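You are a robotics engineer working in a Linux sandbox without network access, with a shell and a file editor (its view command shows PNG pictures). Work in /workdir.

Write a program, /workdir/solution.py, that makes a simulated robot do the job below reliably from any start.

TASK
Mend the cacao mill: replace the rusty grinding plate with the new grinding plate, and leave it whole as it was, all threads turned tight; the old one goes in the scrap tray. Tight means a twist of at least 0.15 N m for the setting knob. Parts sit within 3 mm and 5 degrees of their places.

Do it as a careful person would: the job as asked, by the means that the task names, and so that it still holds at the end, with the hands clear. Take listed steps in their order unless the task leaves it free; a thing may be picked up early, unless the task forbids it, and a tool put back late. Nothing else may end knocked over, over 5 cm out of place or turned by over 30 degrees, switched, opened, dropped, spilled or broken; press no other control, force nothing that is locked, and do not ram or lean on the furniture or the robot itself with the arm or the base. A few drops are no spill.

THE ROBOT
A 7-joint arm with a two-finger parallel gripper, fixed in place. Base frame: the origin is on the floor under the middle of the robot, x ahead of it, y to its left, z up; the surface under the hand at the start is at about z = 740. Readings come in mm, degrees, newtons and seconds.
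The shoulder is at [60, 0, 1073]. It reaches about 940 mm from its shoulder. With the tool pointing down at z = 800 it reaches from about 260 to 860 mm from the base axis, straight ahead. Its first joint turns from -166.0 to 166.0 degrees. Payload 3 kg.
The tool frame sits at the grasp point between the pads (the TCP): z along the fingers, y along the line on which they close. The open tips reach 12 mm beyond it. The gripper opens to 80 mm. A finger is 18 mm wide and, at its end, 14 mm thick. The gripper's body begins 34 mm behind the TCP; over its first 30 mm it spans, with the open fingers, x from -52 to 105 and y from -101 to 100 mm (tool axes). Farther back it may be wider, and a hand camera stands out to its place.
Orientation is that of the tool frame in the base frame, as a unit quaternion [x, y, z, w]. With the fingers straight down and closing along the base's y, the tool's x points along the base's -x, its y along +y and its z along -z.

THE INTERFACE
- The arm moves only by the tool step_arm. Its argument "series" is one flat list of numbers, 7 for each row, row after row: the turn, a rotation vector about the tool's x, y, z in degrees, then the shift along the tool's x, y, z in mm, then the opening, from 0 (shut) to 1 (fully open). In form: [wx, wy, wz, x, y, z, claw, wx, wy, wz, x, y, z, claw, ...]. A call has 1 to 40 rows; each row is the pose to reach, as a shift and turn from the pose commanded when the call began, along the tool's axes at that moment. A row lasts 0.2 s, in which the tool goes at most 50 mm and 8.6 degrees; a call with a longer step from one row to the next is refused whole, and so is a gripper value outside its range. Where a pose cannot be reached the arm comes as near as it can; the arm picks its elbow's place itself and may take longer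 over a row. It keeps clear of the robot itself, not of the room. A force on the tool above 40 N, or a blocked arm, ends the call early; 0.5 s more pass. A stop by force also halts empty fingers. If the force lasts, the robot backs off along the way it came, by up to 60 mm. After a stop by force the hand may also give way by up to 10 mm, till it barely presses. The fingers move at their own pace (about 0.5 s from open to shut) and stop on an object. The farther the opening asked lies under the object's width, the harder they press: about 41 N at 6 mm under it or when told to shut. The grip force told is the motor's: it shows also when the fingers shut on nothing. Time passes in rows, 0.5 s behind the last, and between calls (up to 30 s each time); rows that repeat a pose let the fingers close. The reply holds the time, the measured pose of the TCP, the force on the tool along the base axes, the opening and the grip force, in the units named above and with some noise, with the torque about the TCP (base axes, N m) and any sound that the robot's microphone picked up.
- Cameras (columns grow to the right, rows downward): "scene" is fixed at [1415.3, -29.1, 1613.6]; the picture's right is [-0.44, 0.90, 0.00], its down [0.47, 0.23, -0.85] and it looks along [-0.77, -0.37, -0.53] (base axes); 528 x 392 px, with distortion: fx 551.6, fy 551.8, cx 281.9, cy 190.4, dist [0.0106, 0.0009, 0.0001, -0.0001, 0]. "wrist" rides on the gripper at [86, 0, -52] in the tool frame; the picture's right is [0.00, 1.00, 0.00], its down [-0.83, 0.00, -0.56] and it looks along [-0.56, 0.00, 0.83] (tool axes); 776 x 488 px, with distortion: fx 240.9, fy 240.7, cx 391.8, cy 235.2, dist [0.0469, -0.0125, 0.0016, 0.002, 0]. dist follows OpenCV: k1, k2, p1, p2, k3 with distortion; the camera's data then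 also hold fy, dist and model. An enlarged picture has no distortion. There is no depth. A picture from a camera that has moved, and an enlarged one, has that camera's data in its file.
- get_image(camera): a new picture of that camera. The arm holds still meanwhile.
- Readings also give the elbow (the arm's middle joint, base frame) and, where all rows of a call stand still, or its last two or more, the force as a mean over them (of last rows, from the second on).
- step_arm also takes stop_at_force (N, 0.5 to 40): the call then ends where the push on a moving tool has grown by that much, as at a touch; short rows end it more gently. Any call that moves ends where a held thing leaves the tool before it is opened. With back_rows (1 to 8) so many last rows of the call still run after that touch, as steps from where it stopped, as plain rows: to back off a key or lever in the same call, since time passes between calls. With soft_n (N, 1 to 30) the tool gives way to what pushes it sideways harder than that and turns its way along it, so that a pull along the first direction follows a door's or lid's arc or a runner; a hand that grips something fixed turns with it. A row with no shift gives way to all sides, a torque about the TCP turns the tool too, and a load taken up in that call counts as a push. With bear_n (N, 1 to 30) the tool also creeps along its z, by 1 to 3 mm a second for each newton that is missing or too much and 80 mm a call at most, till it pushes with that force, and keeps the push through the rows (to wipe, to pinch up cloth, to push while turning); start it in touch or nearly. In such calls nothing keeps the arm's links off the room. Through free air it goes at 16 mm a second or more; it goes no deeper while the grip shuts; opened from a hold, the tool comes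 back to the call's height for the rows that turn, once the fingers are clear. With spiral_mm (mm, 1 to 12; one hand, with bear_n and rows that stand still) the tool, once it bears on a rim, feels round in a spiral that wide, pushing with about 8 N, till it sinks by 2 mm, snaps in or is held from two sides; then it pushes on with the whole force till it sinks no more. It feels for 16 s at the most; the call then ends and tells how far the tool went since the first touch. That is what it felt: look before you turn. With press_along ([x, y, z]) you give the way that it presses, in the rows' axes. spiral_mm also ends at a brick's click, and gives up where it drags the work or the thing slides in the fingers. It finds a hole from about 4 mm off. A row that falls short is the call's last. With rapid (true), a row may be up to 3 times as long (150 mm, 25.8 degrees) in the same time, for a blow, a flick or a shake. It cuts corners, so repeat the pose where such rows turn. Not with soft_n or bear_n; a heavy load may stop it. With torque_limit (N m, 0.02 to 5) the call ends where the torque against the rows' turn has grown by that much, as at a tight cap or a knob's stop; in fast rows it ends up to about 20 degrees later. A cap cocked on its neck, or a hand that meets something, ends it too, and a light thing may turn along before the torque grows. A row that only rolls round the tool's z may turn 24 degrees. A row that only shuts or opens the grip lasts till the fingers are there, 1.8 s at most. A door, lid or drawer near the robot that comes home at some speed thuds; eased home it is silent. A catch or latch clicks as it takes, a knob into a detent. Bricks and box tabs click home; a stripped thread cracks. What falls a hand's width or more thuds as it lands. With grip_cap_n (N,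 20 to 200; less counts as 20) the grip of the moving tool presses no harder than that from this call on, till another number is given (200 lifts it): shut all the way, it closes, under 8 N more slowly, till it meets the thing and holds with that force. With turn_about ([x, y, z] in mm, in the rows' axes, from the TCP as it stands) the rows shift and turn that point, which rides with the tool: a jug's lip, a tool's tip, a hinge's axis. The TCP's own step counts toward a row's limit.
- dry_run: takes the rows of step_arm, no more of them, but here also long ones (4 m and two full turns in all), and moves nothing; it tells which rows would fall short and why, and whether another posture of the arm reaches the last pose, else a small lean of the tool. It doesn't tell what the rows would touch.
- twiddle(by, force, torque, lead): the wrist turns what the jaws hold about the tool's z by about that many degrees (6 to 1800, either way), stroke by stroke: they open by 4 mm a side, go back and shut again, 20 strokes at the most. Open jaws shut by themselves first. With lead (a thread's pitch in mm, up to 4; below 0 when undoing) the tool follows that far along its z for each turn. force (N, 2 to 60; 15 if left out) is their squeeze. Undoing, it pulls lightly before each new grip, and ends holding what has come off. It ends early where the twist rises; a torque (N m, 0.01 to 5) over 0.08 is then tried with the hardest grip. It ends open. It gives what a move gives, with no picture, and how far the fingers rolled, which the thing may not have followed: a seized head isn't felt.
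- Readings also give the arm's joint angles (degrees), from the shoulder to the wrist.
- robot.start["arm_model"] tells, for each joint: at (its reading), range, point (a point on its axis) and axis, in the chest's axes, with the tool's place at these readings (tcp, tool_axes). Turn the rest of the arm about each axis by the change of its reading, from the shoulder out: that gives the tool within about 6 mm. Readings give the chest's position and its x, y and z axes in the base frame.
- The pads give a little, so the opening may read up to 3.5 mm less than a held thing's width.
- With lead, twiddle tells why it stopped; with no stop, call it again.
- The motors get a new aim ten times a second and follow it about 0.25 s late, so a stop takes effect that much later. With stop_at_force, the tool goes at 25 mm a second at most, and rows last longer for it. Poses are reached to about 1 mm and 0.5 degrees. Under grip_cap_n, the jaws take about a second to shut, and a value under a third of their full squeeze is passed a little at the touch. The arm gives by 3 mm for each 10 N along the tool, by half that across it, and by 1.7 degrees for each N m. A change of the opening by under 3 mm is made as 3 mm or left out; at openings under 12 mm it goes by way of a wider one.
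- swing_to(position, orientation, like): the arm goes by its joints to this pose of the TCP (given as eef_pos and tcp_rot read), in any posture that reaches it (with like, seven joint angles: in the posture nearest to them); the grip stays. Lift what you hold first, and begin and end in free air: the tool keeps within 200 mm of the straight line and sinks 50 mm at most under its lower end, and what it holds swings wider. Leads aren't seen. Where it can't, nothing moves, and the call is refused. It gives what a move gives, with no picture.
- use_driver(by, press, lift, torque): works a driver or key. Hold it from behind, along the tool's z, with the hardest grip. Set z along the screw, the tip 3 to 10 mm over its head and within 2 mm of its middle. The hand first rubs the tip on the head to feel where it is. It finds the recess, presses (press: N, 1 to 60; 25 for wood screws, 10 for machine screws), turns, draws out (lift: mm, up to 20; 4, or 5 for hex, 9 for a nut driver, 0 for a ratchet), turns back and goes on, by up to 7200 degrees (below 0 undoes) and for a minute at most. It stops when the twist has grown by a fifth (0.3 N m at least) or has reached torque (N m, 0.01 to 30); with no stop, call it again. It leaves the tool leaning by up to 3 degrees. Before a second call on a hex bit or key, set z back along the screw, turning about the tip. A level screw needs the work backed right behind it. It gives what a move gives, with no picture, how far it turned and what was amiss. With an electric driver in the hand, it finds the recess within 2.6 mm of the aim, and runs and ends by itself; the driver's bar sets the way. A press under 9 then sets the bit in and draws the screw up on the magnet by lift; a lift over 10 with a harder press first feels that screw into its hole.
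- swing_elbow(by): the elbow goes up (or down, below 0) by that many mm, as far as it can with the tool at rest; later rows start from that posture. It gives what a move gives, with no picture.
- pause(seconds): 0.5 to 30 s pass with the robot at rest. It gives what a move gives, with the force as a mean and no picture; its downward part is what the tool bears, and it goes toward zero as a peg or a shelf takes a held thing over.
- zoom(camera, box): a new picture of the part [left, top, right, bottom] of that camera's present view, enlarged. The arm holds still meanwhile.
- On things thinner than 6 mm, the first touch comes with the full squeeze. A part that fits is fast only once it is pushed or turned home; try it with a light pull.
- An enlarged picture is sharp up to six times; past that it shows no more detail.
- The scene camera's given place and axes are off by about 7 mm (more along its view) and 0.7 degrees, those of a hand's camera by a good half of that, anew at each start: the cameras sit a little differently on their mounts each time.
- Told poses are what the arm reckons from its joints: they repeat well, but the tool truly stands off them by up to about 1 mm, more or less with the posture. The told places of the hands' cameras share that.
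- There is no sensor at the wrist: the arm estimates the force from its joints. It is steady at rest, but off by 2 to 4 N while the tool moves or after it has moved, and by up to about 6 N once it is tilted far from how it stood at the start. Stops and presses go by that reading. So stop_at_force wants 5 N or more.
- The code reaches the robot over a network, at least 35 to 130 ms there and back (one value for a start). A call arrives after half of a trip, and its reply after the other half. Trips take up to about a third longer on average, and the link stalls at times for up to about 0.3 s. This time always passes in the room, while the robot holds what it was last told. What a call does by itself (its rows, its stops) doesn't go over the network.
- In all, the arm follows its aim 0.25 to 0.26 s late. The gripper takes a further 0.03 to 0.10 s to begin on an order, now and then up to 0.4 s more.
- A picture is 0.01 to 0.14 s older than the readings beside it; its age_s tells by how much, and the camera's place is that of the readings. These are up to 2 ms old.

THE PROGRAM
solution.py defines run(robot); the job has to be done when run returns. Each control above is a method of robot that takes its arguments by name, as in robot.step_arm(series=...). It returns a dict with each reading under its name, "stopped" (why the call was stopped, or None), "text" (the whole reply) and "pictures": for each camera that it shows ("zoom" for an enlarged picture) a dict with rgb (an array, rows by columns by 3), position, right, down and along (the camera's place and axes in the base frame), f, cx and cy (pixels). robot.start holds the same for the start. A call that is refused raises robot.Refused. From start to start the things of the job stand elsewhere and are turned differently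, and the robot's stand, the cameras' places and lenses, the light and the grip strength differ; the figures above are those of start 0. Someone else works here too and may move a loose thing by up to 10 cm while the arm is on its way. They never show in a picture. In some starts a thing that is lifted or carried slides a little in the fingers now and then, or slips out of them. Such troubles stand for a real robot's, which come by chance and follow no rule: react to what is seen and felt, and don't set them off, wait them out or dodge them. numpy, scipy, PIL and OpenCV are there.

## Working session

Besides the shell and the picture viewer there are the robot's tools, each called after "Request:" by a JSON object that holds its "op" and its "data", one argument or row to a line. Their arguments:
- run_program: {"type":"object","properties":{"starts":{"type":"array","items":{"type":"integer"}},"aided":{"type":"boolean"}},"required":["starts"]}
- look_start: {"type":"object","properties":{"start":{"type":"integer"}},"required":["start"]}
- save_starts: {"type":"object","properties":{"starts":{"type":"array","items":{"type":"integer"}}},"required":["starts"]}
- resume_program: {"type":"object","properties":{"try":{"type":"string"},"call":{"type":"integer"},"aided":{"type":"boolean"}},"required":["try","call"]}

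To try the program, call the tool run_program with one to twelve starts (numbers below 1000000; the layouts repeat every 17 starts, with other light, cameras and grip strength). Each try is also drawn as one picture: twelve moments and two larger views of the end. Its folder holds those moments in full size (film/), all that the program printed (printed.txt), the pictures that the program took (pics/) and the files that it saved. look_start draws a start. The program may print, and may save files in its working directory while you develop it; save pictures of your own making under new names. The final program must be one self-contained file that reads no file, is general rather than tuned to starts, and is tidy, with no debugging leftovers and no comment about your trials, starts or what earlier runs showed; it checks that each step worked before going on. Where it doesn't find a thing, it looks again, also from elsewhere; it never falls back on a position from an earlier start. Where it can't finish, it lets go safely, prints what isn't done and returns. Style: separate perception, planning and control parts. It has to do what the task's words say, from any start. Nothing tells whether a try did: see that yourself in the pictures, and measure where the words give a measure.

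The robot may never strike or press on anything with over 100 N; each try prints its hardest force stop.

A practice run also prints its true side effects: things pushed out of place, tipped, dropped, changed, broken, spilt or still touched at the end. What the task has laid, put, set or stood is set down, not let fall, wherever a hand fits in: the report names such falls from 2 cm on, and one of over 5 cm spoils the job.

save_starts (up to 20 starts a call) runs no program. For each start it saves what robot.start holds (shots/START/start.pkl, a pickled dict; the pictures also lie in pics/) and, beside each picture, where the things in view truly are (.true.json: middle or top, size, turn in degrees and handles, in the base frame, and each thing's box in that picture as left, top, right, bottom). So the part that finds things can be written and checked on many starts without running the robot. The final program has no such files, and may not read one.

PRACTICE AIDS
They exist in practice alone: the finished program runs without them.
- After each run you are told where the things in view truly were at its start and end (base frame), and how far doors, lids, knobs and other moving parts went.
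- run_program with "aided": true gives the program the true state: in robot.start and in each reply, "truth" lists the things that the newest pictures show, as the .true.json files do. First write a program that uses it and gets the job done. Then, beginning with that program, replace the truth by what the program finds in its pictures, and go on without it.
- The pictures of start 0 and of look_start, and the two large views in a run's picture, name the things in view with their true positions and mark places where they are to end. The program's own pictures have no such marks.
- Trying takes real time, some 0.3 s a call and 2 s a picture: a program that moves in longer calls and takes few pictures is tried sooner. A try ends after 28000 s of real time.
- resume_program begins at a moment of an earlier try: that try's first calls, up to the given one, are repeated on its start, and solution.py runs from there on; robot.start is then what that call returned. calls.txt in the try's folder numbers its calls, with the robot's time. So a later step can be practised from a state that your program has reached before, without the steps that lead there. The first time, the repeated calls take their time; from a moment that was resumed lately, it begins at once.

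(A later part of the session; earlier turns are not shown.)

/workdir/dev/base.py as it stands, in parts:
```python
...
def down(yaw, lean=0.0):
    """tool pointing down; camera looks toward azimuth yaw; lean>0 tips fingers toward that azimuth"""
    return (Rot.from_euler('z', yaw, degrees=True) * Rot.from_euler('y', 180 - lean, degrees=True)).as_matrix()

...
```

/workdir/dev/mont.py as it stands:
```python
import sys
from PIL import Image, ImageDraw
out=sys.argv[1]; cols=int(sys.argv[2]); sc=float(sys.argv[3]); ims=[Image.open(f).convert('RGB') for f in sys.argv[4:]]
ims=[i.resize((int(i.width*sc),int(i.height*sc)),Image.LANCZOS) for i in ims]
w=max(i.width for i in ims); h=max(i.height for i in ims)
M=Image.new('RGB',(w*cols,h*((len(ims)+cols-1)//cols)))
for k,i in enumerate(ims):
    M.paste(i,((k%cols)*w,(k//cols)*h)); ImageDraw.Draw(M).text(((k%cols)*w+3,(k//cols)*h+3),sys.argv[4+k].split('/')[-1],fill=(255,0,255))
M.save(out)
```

```bash
cd /workdir; d=$(ls -d runs/* | tail -1); head -5 $d/printed.txt | cut -c1-450 ; tail -1 $d/calls.txt; python3 dev/mont.py /tmp/a.png 3 0.75 $(ls $d/pics/*.png | tail -9)
```

```text
>>  250.8 [605.6, -466.5, 979.5] F [0.1, -0.9, -1.4] T [0.18, 0.03, -0.14] o 79.7 0.0  
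>>  254.0 [604.9, -466.9, 980.6] F [-0.3, 0.6, -1.0] T [0.02, -0.01, -0.09] o 79.7 0.0  
>>  255.9 [606.0, -466.5, 939.4] F [0.8, -2.3, 0.4] T [0.35, 0.16, -0.07] o 79.7 0.1  
[-18.0, 32.4, -21.8, 103.0, -48.7, 30.0, -84.8] [272.8, -102.1, 1299.0]
     rusty plate [605, -467, 806] y-178 t0
86 286.0 s get_image
```

View /tmp/a.png

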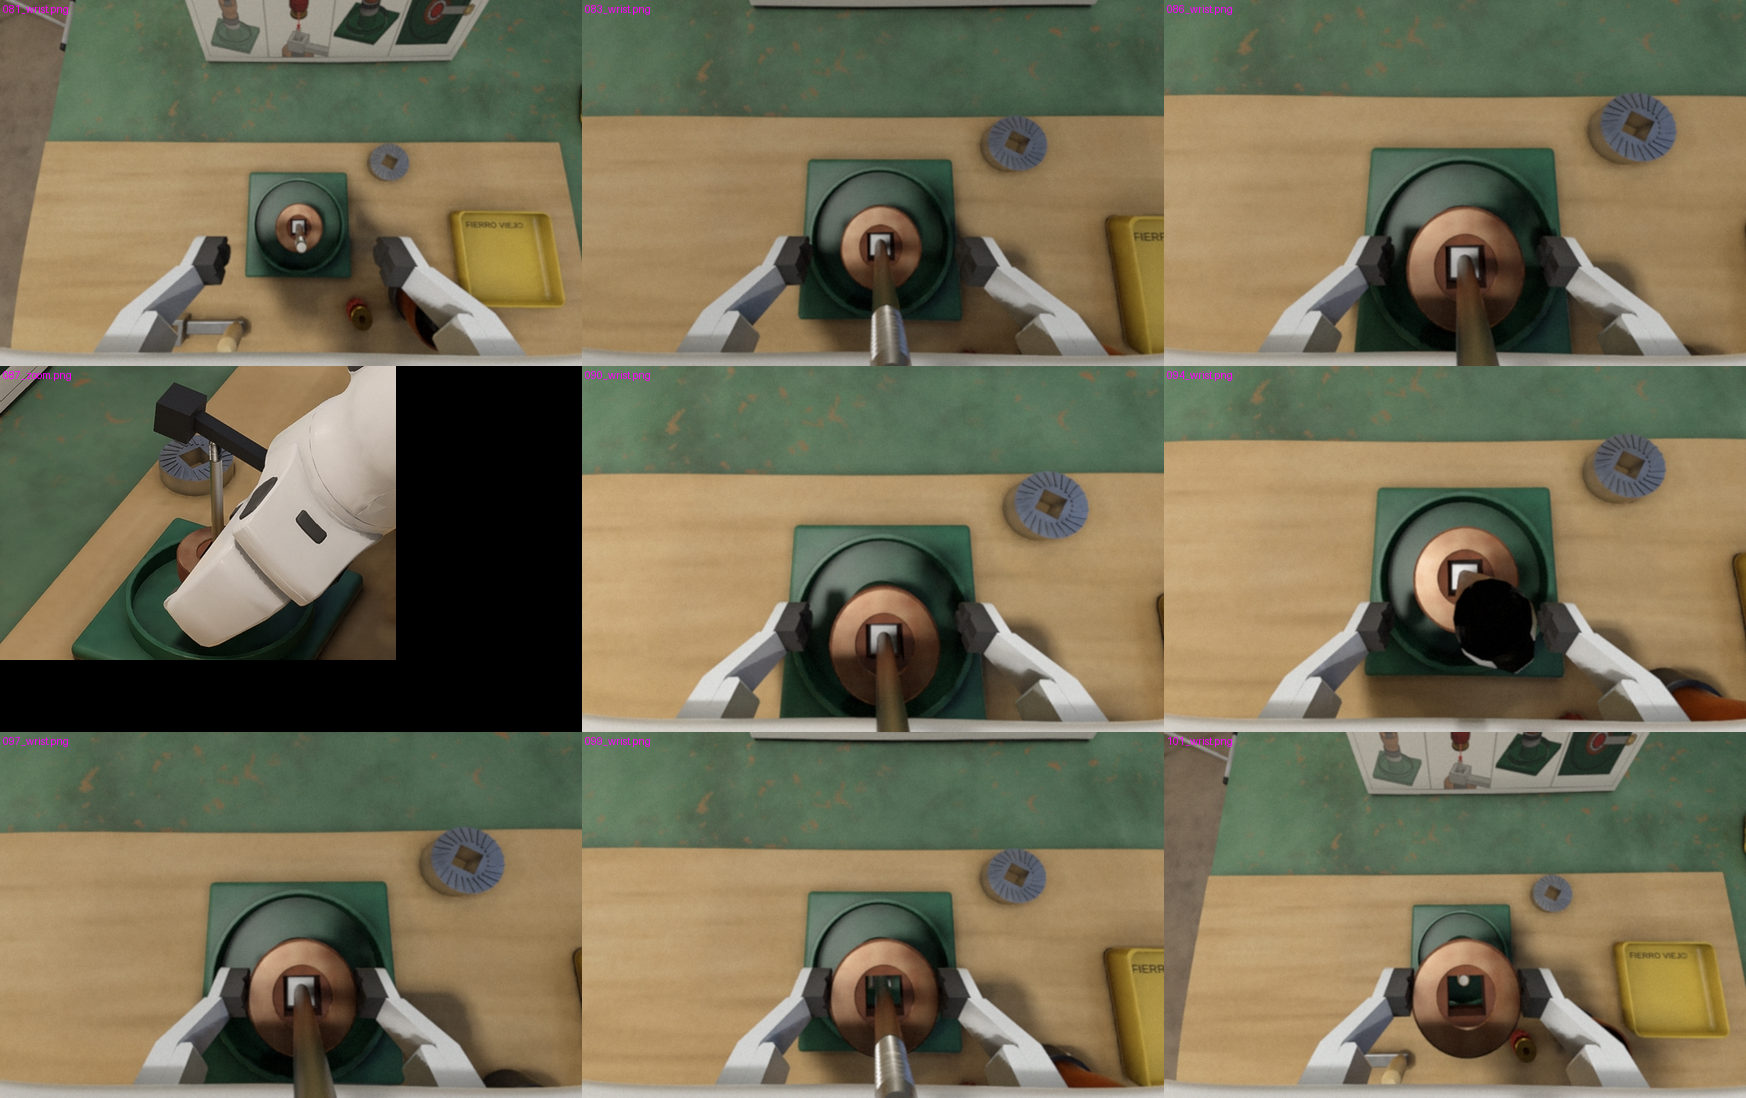

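```bash
cd /workdir; cat > /tmp/c.py <<'EOF'
import pickle,json,numpy as np,cv2
def proj(c,P):
    d=np.atleast_2d(P)-c['position']; x=d@c['right']/(d@c['along']); y=d@c['down']/(d@c['along'])
    k1,k2,p1,p2,_=c['dist']; r=x*x+y*y; g=1+k1*r+k2*r*r
    return np.stack([c['cx']+c['f']*(x*g+2*p1*x*y+p2*(r+2*x*x)),c['cy']+c['fy']*(y*g+p1*(r+2*y*y)+2*p2*x*y)],-1)
for cam in ('scene','wrist'):
  for s in range(17):
    d=pickle.load(open(f'shots/{s}/start.pkl','rb')); T={}
    for c in ('scene','wrist'):
        for t in json.load(open(f'shots/{s}/pics/000_{c}.true.json'))['things']: T[t['name']]=t
    m=T['mill runner']; a=np.radians(m['yaw']); R=np.array([[np.cos(a),-np.sin(a),0],[np.sin(a),np.cos(a),0],[0,0,1]]); o=np.array(m['centre'][:2]+[0])
    c=d['pictures'][cam]; im=c['rgb'].astype(float)+4
    def col(P):
        u=proj(c,P).round().astype(int); u=u[(u[:,0]>=0)&(u[:,1]>=0)&(u[:,0]<im.shape[1])&(u[:,1]<im.shape[0])]
        if not len(u): return ' '*16
        v=im[u[:,1],u[:,0]]; return '%5.2f %5.2f %3d |'%(np.median(np.log(v[:,0]/v[:,1])),np.median(np.log(v[:,2]/v[:,1])),np.median(v[:,1]))
    g=np.array([[x,y,0] for x in np.linspace(-1,1,7) for y in np.linspace(-1,1,7)])
    th=np.linspace(0,6.28,20); ring=np.c_[np.cos(th),np.sin(th),0*th]
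    print(cam[0],'%2d'%s,'board',col(o+(g*[300,30,0]+[0,-150,752])@R.T),'table',col(o+(g*[200,20,0]+[0,175,740])@R.T),'stand',col(o+(g*[60,60,0]+[0,0,762])@R.T),'tray',col(T['scrap']['top']+g*30),'plate',col(np.array(T['grinding plate']['centre'])+ring*17+[0,0,8]))
EOF
python3 /tmp/c.py
```

```text
s  0 board  0.19 -0.37 157 | table -0.18 -0.27 125 | stand -0.45 -0.31  84 | tray  0.17 -0.77 160 | plate  0.17 -0.28  98 |
s  1 board  0.17 -0.32 159 | table -0.21 -0.22 117 | stand -0.28 -0.23  82 | tray  0.13 -0.55 173 | plate -0.09 -0.20 104 |
s  2 board  0.22 -0.39 153 | table -0.09 -0.29 104 | stand -0.41 -0.36  62 | tray  0.20 -0.83 163 | plate  0.20 -0.33 142 |
s  3 board  0.19 -0.29 163 | table -0.09 -0.20 121 | stand -0.40 -0.27  87 | tray  0.16 -0.70 170 | plate  0.20 -0.29 105 |
s  4 board  0.18 -0.33 149 | table -0.23 -0.22 114 | stand -0.47 -0.23  72 | tray  0.16 -0.76 155 | plate -0.00  0.02 104 |
s  5 board  0.21 -0.36 146 | table -0.21 -0.25 115 | stand -0.43 -0.29  69 | tray  0.18 -0.77 158 | plate  0.03 -0.09  84 |
s  6 board  0.14 -0.33 188 | table -0.21 -0.24 145 | stand -0.30 -0.30  98 | tray  0.14 -0.77 183 | plate -0.11 -0.23 143 |
s  7 board  0.20 -0.35 153 | table -0.18 -0.24 116 | stand -0.45 -0.30  52 | tray  0.18 -0.75 162 | plate  0.07 -0.04 110 |
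s  8 board  0.22 -0.37 136 | table -0.18 -0.26 108 | stand -0.35 -0.29  70 | tray  0.19 -0.79 149 | plate  0.01 -0.02 100 |
s  9 board  0.22 -0.37 166 | table  0.08 -0.13 151 | stand -0.45 -0.32  61 | tray  0.18 -0.81 182 | plate  0.15 -0.19 110 |
s 10 board  0.16 -0.31 178 | table -0.19 -0.22 138 | stand -0.43 -0.30  87 | tray  0.16 -0.70 159 | plate  0.17 -0.31 134 |
s 11 board  0.21 -0.36 139 | table -0.18 -0.25 108 | stand -0.41 -0.27  75 | tray  0.18 -0.75 153 | plate  0.14 -0.14  77 |
s 12 board  0.14 -0.32 191 | table -0.23 -0.23 144 | stand -0.42 -0.24  98 | tray  0.12 -0.77 192 | plate  0.07 -0.11 119 |
s 13 board  0.14 -0.31 165 | table -0.18 -0.23 124 | stand -0.27 -0.31  60 | tray  0.14 -0.67 147 | plate  0.14 -0.30 162 |
s 14 board  0.16 -0.27 151 | table -0.20 -0.16 109 | stand -0.32 -0.19  49 | tray  0.12 -0.51 163 | plate -0.01 -0.02  98 |
s 15 board  0.23 -0.38 138 | table -0.18 -0.27 106 | stand -0.38 -0.29  71 | tray  0.20 -0.82 148 | plate  0.05  0.01  79 |
s 16 board  0.16 -0.33 149 | table -0.12 -0.15 109 | stand -0.29 -0.28  59 | tray  0.13 -0.63 151 | plate  0.01 -0.18 106 |
w  0 board  0.16 -0.32 159 | table -0.20 -0.22 125 | stand -0.25 -0.20  87 | tray  0.10 -0.42 182 | plate  0.01 -0.03 177 |
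w  1 board  0.19 -0.26 150 | table -0.17 -0.12 123 | stand -0.38 -0.16  53 | tray  0.17 -0.81 154 | plate  0.02  0.07 212 |
w  2 board  0.14 -0.31 173 | table -0.19 -0.22 126 | stand -0.42 -0.27  61 | tray  0.11 -0.74 185 | plate  0.02 -0.07 124 |
w  3 board  0.23 -0.33 179 | table  0.09 -0.13 125 | stand -0.19 -0.24  67 | tray  0.19 -0.50 198 | plate  0.10 -0.05 176 |
w  4 board  0.16 -0.28 173 | table -0.17 -0.20 130 | stand -0.41 -0.20  74 | tray  0.13 -0.77 180 | plate  0.00 -0.01 134 |
w  5 board  0.17 -0.33 176 | table -0.11 -0.19 124 | stand -0.37 -0.28  55 | tray  0.14 -0.77 187 | plate -0.12 -0.16 128 |
w  6 board  0.16 -0.33 201 | table  0.07 -0.15 159 | stand -0.45 -0.30  86 | tray  0.15 -0.86 209 | plate  0.04 -0.05 113 |
w  7 board  0.22 -0.34 159 | table -0.17 -0.24 122 | stand -0.33 -0.29  45 | tray  0.20 -0.84 165 | plate  0.06 -0.06  93 |
w  8 board  0.23 -0.35 141 | table -0.16 -0.24 118 | stand  0.22 -0.35 143 | tray  0.17 -0.55 170 | plate  0.09 -0.09 133 |
w  9 board  0.08 -0.22 189 | table -0.05 -0.02 149 | stand -0.37 -0.16  80 | tray  0.03 -0.31 215 | plate -0.06  0.05 195 |
w 10 board  0.19 -0.32 176 | table -0.13 -0.21 133 | stand -0.30 -0.25  71 | tray  0.17 -0.82 179 | plate  0.06 -0.05 164 |
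w 11 board  0.21 -0.34 160 | table -0.14 -0.22 126 | stand -0.16 -0.23  83 | tray  0.16 -0.53 180 | plate  0.06 -0.04 192 |
w 12 board  0.20 -0.33 159 | table -0.16 -0.24 133 | stand -0.25 -0.23  87 | tray  0.14 -0.51 186 | plate  0.05 -0.04 213 |
w 13 board  0.21 -0.35 153 | table -0.15 -0.25 120 | stand -0.23 -0.25  73 | tray  0.14 -0.51 174 | plate  0.03 -0.03 225 |
w 14 board  0.19 -0.28 159 | table  0.00 -0.17 114 | stand -0.35 -0.23  53 | tray  0.17 -0.71 164 | plate -0.11 -0.09  91 |
w 15 board  0.18 -0.32 156 | table -0.13 -0.23 118 | stand -0.27 -0.24  72 | tray  0.11 -0.42 185 | plate  0.03 -0.05 164 |
w 16 board  0.17 -0.31 160 | table -0.09 -0.19 119 | stand -0.32 -0.27  50 | tray  0.15 -0.69 171 | plate  0.03 -0.09 118 |
```

```bash
mkdir -p /workdir/dev/src; cd /workdir; cat > dev/ov.py <<'EOF'
import json,numpy as np,cv2
def load(f):
    c={a:(np.array(b) if isinstance(b,list) else b) for a,b in json.load(open(f[:-3]+'json')).items()}
    c['rgb']=cv2.imread(f)[:,:,::-1].copy(); return c
EOF
cd runs/007_start0/pics; python3 - <<'EOF'
import cv2,numpy as np
a=cv2.imread('081_wrist.png')[290:488,100:400]; b=cv2.imread('030_zoom.png')[280:487,0:300] 
a=cv2.resize(a,None,fx=3,fy=3,interpolation=cv2.INTER_CUBIC)
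c=cv2.imread('057_zoom.png')[350:487,100:400]; c=cv2.resize(c,None,fx=3,fy=3,interpolation=cv2.INTER_CUBIC)
b=cv2.resize(b,None,fx=3,fy=3,interpolation=cv2.INTER_CUBIC)
d=cv2.imread('016_zoom.png')[0:200,200:500]; d=cv2.resize(d,None,fx=3,fy=3,interpolation=cv2.INTER_CUBIC)
M=np.zeros((1220,1800,3),np.uint8); M[:594,:900]=a; M[:b.shape[0],900:]=(255*(b/255.)**.6); M[620:620+c.shape[0],:900]=c; M[620:,900:]=d
cv2.imwrite('/tmp/a.png',cv2.resize(M,None,fx=.75,fy=.75))
EOF
```

```text
[ WARN:0@0.018] global loadsave.cpp:275 findDecoder imread_('030_zoom.png'): can't open/read file: check file path/integrity
Traceback (most recent call last):
  File "<stdin>", line 2, in <module>
TypeError: 'NoneType' object is not subscriptable
```

View /tmp/a.png

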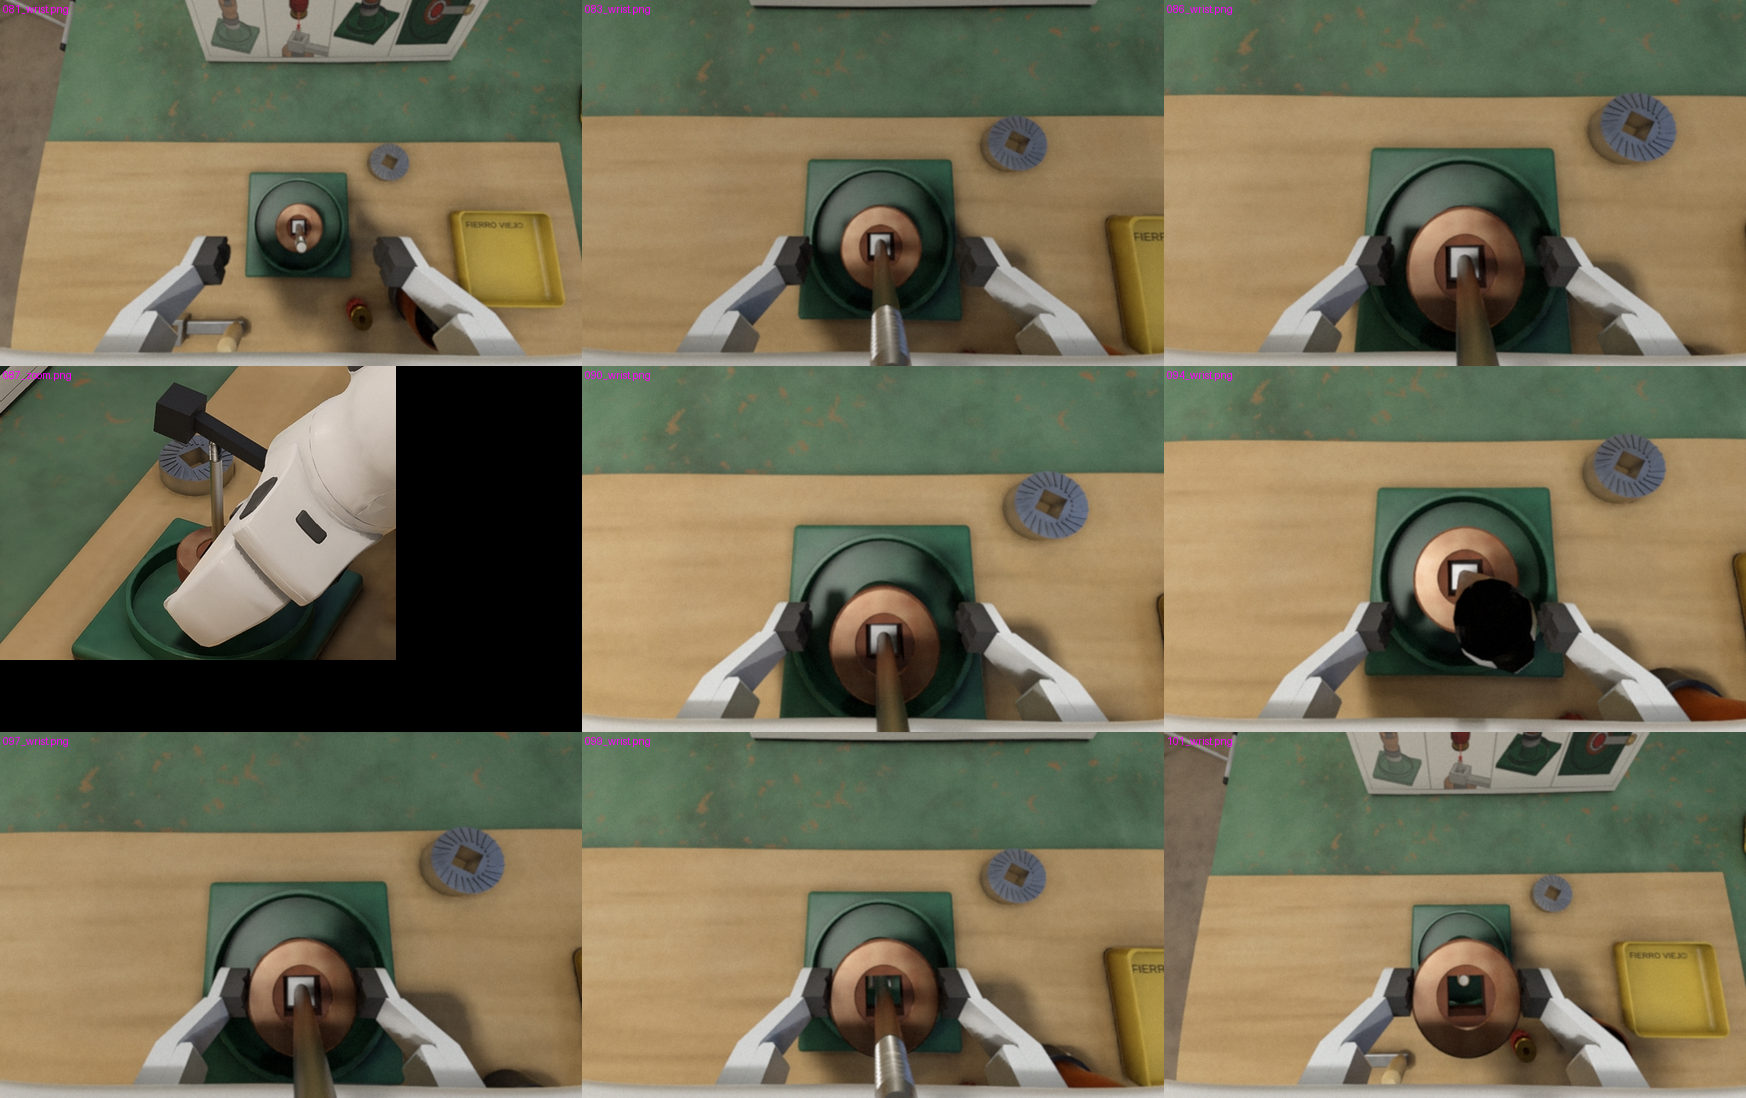

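```bash
cd /workdir/dev/src; cat > 00_head.py <<'EOF'
"""Mend the cacao mill: swap the rusty grinding plate for the new one.

The mill is a stack on a fixed spindle: plate, runner (which carries the hopper), crank and
setting knob.  The upper parts are taken off and parked on the work board, the plates are
exchanged with the hand leaning so that the spindle passes between the gripper and its
camera, and the stack is rebuilt.  Lengths are in mm, angles in degrees, forces in N.
"""
import itertools
import math
from dataclasses import dataclass, field

import cv2
import numpy as np
from scipy.spatial.transform import Rotation


class Trouble(Exception):
    """A step could not be done."""


class Slipped(Trouble):
    """The held part has left the fingers."""


# =============================================================================================
# Geometry
# =============================================================================================

UP = np.array([0.0, 0.0, 1.0])


def turn(axis, degrees):
    return Rotation.from_euler(axis, degrees, degrees=True).as_matrix()


def wrap(angle, period=360.0):
    return (angle + period / 2) % period - period / 2


def heading(yaw):
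    return np.array([math.cos(math.radians(yaw)), math.sin(math.radians(yaw)), 0.0])


def azimuth(vector):
    return math.degrees(math.atan2(vector[1], vector[0]))


def unit(vectors):
    return vectors / np.maximum(np.linalg.norm(vectors, axis=-1, keepdims=True), 1e-9)


def apart(a, b):
    """Level distance between two points."""
    return float(np.hypot(a[0] - b[0], a[1] - b[1]))


class Pose:
    """A rigid frame: origin p, axes in the columns of R."""

    def __init__(self, p=(0, 0, 0), R=None):
        self.p = np.array(p, float)
        self.R = np.eye(3) if R is None else np.array(R, float)

    @classmethod
    def level(cls, p, yaw):
        return cls(p, turn("z", yaw))

    @classmethod
    def hand(cls, p, yaw, lean=0.0, roll=0.0):
        """A tool pose, fingers down.  The camera faces `yaw`; a negative lean raises it."""
        return cls(p, turn("ZYX", [yaw, -lean, roll]) @ turn("y", 180))

    def __matmul__(self, other):
        if isinstance(other, Pose):
            return Pose(self.p + self.R @ other.p, self.R @ other.R)
        return np.asarray(other, float) @ self.R.T + self.p

    def inverse(self):
        return Pose(-self.R.T @ self.p, self.R.T)

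    def shifted(self, by):
        return Pose(self.p + by, self.R)

    def raised(self, by):
        return Pose(self.p + by * UP, self.R)

    def angle_to(self, other):
        return math.degrees(Rotation.from_matrix(self.R.T @ other.R).magnitude())

    @property
    def yaw(self):
        return azimuth(self.R[:, 0])

    @property
    def tilt(self):
        return math.degrees(math.acos(np.clip(self.R[2, 2], -1, 1)))

    @property
    def hand_angles(self):
        """Yaw, lean and roll of a tool pose."""
        angles = Rotation.from_matrix(self.R @ turn("y", -180)).as_euler("ZYX", degrees=True)
        return angles * [1, -1, 1]


EOF
cat > 30_planning.py <<'EOF'
# =============================================================================================
# Planning
# =============================================================================================

class Kinematics:
    """The arm's joints, from the robot's own model, and balls that cover its links."""

    def __init__(self, start):
        model = start["arm_model"]
        origin, axes = np.array(start["chest position"]), np.array(start["chest axes"])
        self.at = np.array(model["at"], float)
        self.low, self.high = np.array(model["range"], float).T
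        self.points = origin + np.array(model["point"]) @ axes
        self.axes = unit(np.array(model["axis"]) @ axes)
        self.tool = Pose(start["eef_pos"], Rotation.from_quat(start["tcp_rot"]).as_matrix())
        self.shoulder = self.points[0]
        elbow, wrist, flange = self.points[3], self.points[5], self.points[6]
        hinge, forearm, pitch, spin = self.axes[3:]
        balls = [(3, elbow + side * hinge, 62) for side in (-40, 40)]
        balls += [(4, wrist - back * forearm, 58) for back in (200, 260, 320)]
        balls += [(4, wrist - back * forearm + side * pitch, 45)
                  for back in (0, 60, 120) for side in (-60, 0, 60)]
        balls += [(5, wrist, 55)] + [(5, flange - back * spin, 56) for back in (50, 100, 130)]
        self.ball_links = [link for link, _, _ in balls]
        self.ball_centres = np.array([centre for _, centre, _ in balls])
        self.ball_radii = np.array([radius for _, _, radius in balls], float)

    def motions(self, joints):
        """How each link has moved from the model's posture, for rows of joint angles."""
        R, p = np.tile(np.eye(3), (len(joints), 1, 1)), np.zeros((len(joints), 3))
        links = []
        for point, axis, change in zip(self.points, self.axes, np.radians(joints - self.at).T):
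            step = Rotation.from_rotvec(change[:, None] * axis).as_matrix()
            p = p + np.einsum("nij,nj->ni", R, point - step @ point)
            R = R @ step
            links.append((R, p))
        return links

    def balls(self, joints):
        links = self.motions(joints)
        return np.stack([links[k][0] @ centre + links[k][1]
                         for k, centre in zip(self.ball_links, self.ball_centres)], axis=1)

    def bearing(self, point):
        return azimuth(point - self.shoulder)

    def wound_yaw(self, pose):
        """The tool's yaw, counted within the travel of the last joint."""
        middle = self.bearing(pose.p) - (self.low[6] + self.high[6]) / 2
        return middle + wrap(pose.hand_angles[0] - middle)

    def solve(self, poses):
        """Elbow-up joint angles for the poses, and whether each one is reached."""
        goal = np.array([pose.p for pose in poses])
        angles = np.array([pose.hand_angles for pose in poses])
        joints = np.tile([0.0, 25, 0, 100, 0, 55, 0], (len(poses), 1))
        joints[:, 0] = [self.bearing(p) for p in goal]
        joints[:, 6] = joints[:, 0] - [self.wound_yaw(pose) for pose in poses]
        rest = np.array([0, 0, 0.3, 0, 0.08, 0, 0])
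        for share in np.clip(np.linspace(-0.2, 2.0, 26), 0, 1):
            axes = turn("ZYX", angles * [1, -share, share]) @ turn("y", 180)
            links = self.motions(joints)
            R, p = links[-1]
            tcp = R @ self.tool.p + p
            twist = Rotation.from_matrix(axes @ (R @ self.tool.R).transpose(0, 2, 1)).as_rotvec()
            error = np.hstack([(goal - tcp) / 300, twist])
            jacobian = np.zeros((len(poses), 6, 7))
            for k, (R, p) in enumerate(links):
                axis = R @ self.axes[k]
                jacobian[:, :3, k] = np.cross(axis, tcp - (R @ self.points[k] + p)) / 300
                jacobian[:, 3:, k] = axis
            across = jacobian.transpose(0, 2, 1)
            inverse = across @ np.linalg.inv(jacobian @ across + 1e-3 * np.eye(6))
            drift = -rest * np.radians(joints)
            error_left = error - np.einsum("nij,nj->ni", jacobian, drift)
            step = drift + np.einsum("nij,nj->ni", inverse, error_left)
            step /= np.maximum(1, np.abs(step).max(axis=1, keepdims=True) / 0.4)
            joints = np.clip(joints + np.degrees(step), self.low, self.high)
        return joints, np.linalg.norm(error, axis=1) < 0.012

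    def strain(self, joints):
        """A cost for postures near a joint's end, a stretched elbow or a straight wrist."""
        room = np.minimum(joints - self.low, self.high - joints).min(axis=1)
        cost = (np.maximum(0, 35 - room) / 15) ** 2
        cost += (np.maximum(0, 65 - joints[:, 3]) / 20) ** 2
        cost += (np.maximum(0, 28 - np.hypot(joints[:, 5], 0.25 * joints[:, 4])) / 10) ** 2
        cost += (joints[:, 2] / 50) ** 2 + (joints[:, 4] / 120) ** 2
        return np.where((room < 8) | (joints[:, 3] < 36), np.inf, cost)


def hand_balls(opening):
    """Balls (x, y, z, radius in the tool frame) that cover the gripper and its camera."""
    balls = [(0, y, z, r) for y in range(-84, 85, 21) for z, r in ((-54, 21), (-78, 25), (-102, 30))]
    balls += [(-40, 0, -57, 20), (-40, 0, -72, 20), (92, 0, -66, 21), (58, 0, -83, 12)]
    for side in (-1, 1):
        balls += [(0, side * (opening / 2 + 7), 2, 12), (0, side * (opening / 2 + 14), -20, 14)]
    return np.array(balls, float)


def clearance(centres, radii, obstacles):
    """The least gap between balls (rows of them, one row for a pose) and the obstacles."""
    gap = np.full(centres.shape[:-1], 1e3)
    for obstacle in obstacles:
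        gap = np.minimum(gap, obstacle.distance(centres) - radii)
    return gap.min(axis=-1)


class Planner:
    """Chooses grips, viewpoints, parking places and routes that are in reach and clear."""

    HAND_GAP, ARM_GAP, ROUTE_GAP = 6.0, 20.0, 22.0

    def __init__(self, kinematics, bench):
        self.kinematics, self.bench = kinematics, bench

    def hand_gaps(self, poses, balls, obstacles):
        centres = np.array([pose @ balls[:, :3] for pose in poses])
        return clearance(centres, balls[:, 3], obstacles)

    def arm_gaps(self, joints):
        balls = self.kinematics.balls(joints)
        return clearance(balls, self.kinematics.ball_radii, self.bench.obstacles())

    def costs(self, options, opening=80.0, ignore=()):
        """The cost of each option, a list of tool poses that all have to be taken."""
        poses = [pose for option in options for pose in option]
        joints, reached = self.kinematics.solve(poses)
        hand = self.hand_gaps(poses, hand_balls(opening), self.bench.obstacles(ignore))
        arm = self.arm_gaps(joints)
        cost = self.kinematics.strain(joints)
        cost += (np.maximum(0, 30 - hand) / 12) ** 2 + (np.maximum(0, 80 - arm) / 20) ** 2
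        cost[~reached | (hand < self.HAND_GAP) | (arm < self.ARM_GAP)] = np.inf
        ends = np.cumsum([len(option) for option in options])
        return np.array([part.max() for part in np.split(cost, ends[:-1])])

    @staticmethod
    def cheapest(costs, what):
        if not np.isfinite(costs).any():
            raise Trouble(f"no clear way to {what}")
        return int(np.argmin(costs))

    def viewpoints(self, point, distance, leans=(-40, -20, 0, 15)):
        """Tool poses that show `point` clear of the fingers, with their costs."""
        poses = []
        for yaw, lean, aside in itertools.product(range(0, 360, 15), leans, (0, 14)):
            R = Pose.hand((0, 0, 0), yaw, lean).R
            sight = turn("y", -4 - aside) @ (0, 0, 1)
            poses.append(Pose(point - R @ (CAMERA_AT + distance * sight), R))
        costs = self.costs([[pose] for pose in poses])
        costs[self.hand_gaps(poses, hand_balls(80), self.bench.obstacles()) < 30] = np.inf
        return poses, costs

    def route(self, start, start_yaw, goal, balls):
        """Tool poses from start to goal: up, across and down, as low as is safe."""
        first = np.r_[start.p, start_yaw, start.hand_angles[1:]]
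        last = np.r_[goal.p, self.kinematics.wound_yaw(goal), goal.hand_angles[1:]]
        obstacles = self.bench.obstacles()
        ends = self.hand_gaps([start, goal], balls, obstacles)
        lifts = sorted(itertools.product(range(0, 400, 25), repeat=2), key=sum)
        tried = 0
        for rise, fall in lifts:
            top = [first + [0, 0, rise, 0, 0, 0], last + [0, 0, fall, 0, 0, 0]]
            across = self.leg(*top, eased=False)
            gaps = self.hand_gaps(across, balls, obstacles)
            near = np.linalg.norm(top[1][:3] - top[0][:3]) < 15 and start.angle_to(goal) < 12
            if gaps.min() < (min(ends.min() - 3, self.ROUTE_GAP) if near else self.ROUTE_GAP):
                continue
            path = self.leg(first, top[0]) + self.leg(*top) + self.leg(top[1], last)
            if self.hand_gaps(path, balls, obstacles).min() < min(ends.min() - 3, self.HAND_GAP):
                continue
            joints, reached = self.kinematics.solve(path)
            if reached.all() and self.arm_gaps(joints).min() > self.ARM_GAP:
                return path
            tried += 1
            if tried > 40:
                break
        raise Trouble("no clear route")

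    @staticmethod
    def leg(first, last, eased=True):
        """Poses from one (x, y, z, yaw, lean, roll) to another, one for each row of a move."""
        change = last - first
        length = max(np.linalg.norm(change[:3]) / 28, np.abs(change[3:]).sum() / 7.5)
        if length < 1e-3:
            return [Pose.hand(last[:3], *last[3:])]
        count = math.ceil(length) + 2
        steps = np.minimum(np.minimum(np.arange(count) + 0.5, np.arange(count)[::-1] + 0.5), 2)
        shares = np.cumsum(steps) / steps.sum() if eased else np.linspace(0, 1, 2 * count)
        return [Pose.hand(at[:3], *at[3:]) for at in first + shares[:, None] * change]


EOF
cat > 40_control.py <<'EOF'
# =============================================================================================
# Control
# =============================================================================================

class Arm:
    """Moves the tool and works the fingers, and keeps the newest readings."""

    FULL_OPENING = 80.0
    TOUCH = 5.0

    def __init__(self, robot):
        self.robot = robot
        self.claw = robot.start["opening"] / self.FULL_OPENING
        self.read(robot.start)
        self.aim = self.pose

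    def read(self, reply):
        self.pose = Pose(reply["eef_pos"], Rotation.from_quat(reply["tcp_rot"]).as_matrix())
        self.joints = np.array(reply["joint angles"], float)
        self.force = np.array(reply.get("mean force") or reply["ft_force"], float)
        self.opening = reply["opening"]
        self.stopped = reply["stopped"]

    def follow(self, poses, **options):
        """Runs through the poses, one for a row.  Tells whether the last one was reached."""
        poses = list(poses)
        while poses:
            back, series, count = self.aim.inverse(), [], 0
            for pose in poses[:40]:
                row = back @ pose
                twist = Rotation.from_matrix(row.R).as_rotvec(degrees=True)
                if np.linalg.norm(twist) > 120:
                    break
                series += [*twist, *row.p, self.claw]
                count += 1
            self.read(self.robot.step_arm(series=[float(v) for v in series], **options))
            self.aim, poses = poses[count - 1], poses[count:]
            if self.stopped or np.linalg.norm(self.aim.p - self.pose.p) > 8:
                self.aim = self.pose
                return False
            if np.linalg.norm(self.force) < 7 and not options:
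                self.aim = self.between(self.aim, self.pose, 0.3)
        return True

    @staticmethod
    def between(a, b, share):
        twist = Rotation.from_matrix(a.R.T @ b.R).as_rotvec()
        return Pose(a.p + share * (b.p - a.p), a.R @ Rotation.from_rotvec(share * twist).as_matrix())

    def line(self, goal, step=12.0, **options):
        """A straight move, `step` mm for a row."""
        count = max(1, math.ceil(np.linalg.norm(goal.p - self.aim.p) / step),
                    math.ceil(self.aim.angle_to(goal) / 5))
        poses = [self.between(self.aim, goal, (k + 1) / count) for k in range(count)]
        return self.follow(poses + [goal], **options)

    def settle(self, goal, within=0.45):
        """Trims the aim till the measured pose is at the goal."""
        self.line(goal)
        for _ in range(4):
            if np.linalg.norm(goal.p - self.pose.p) < within and goal.angle_to(self.pose) < 0.3:
                break
            self.line(goal)

    def feel(self, goal, step=2.0, force=TOUCH):
        """Moves toward the goal till something is in the way.  Tells whether it got there."""
        for _ in range(8):
            before = self.pose.p
            if self.line(goal, step, stop_at_force=force):
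                return True
            if np.linalg.norm(self.pose.p - before) < 1.0:
                break
        return False

    def jaws(self, opening):
        self.claw = float(np.clip(opening / self.FULL_OPENING, 0, 1))
        self.follow([self.aim] * 4)

    def twiddle(self, **options):
        reply = self.robot.twiddle(**options)
        self.read(reply)
        self.aim = self.pose
        self.claw = 0.0 if reply["finger_force"] > 5 else self.opening / self.FULL_OPENING
        return reply


EOF
```

```text
(no output)
```

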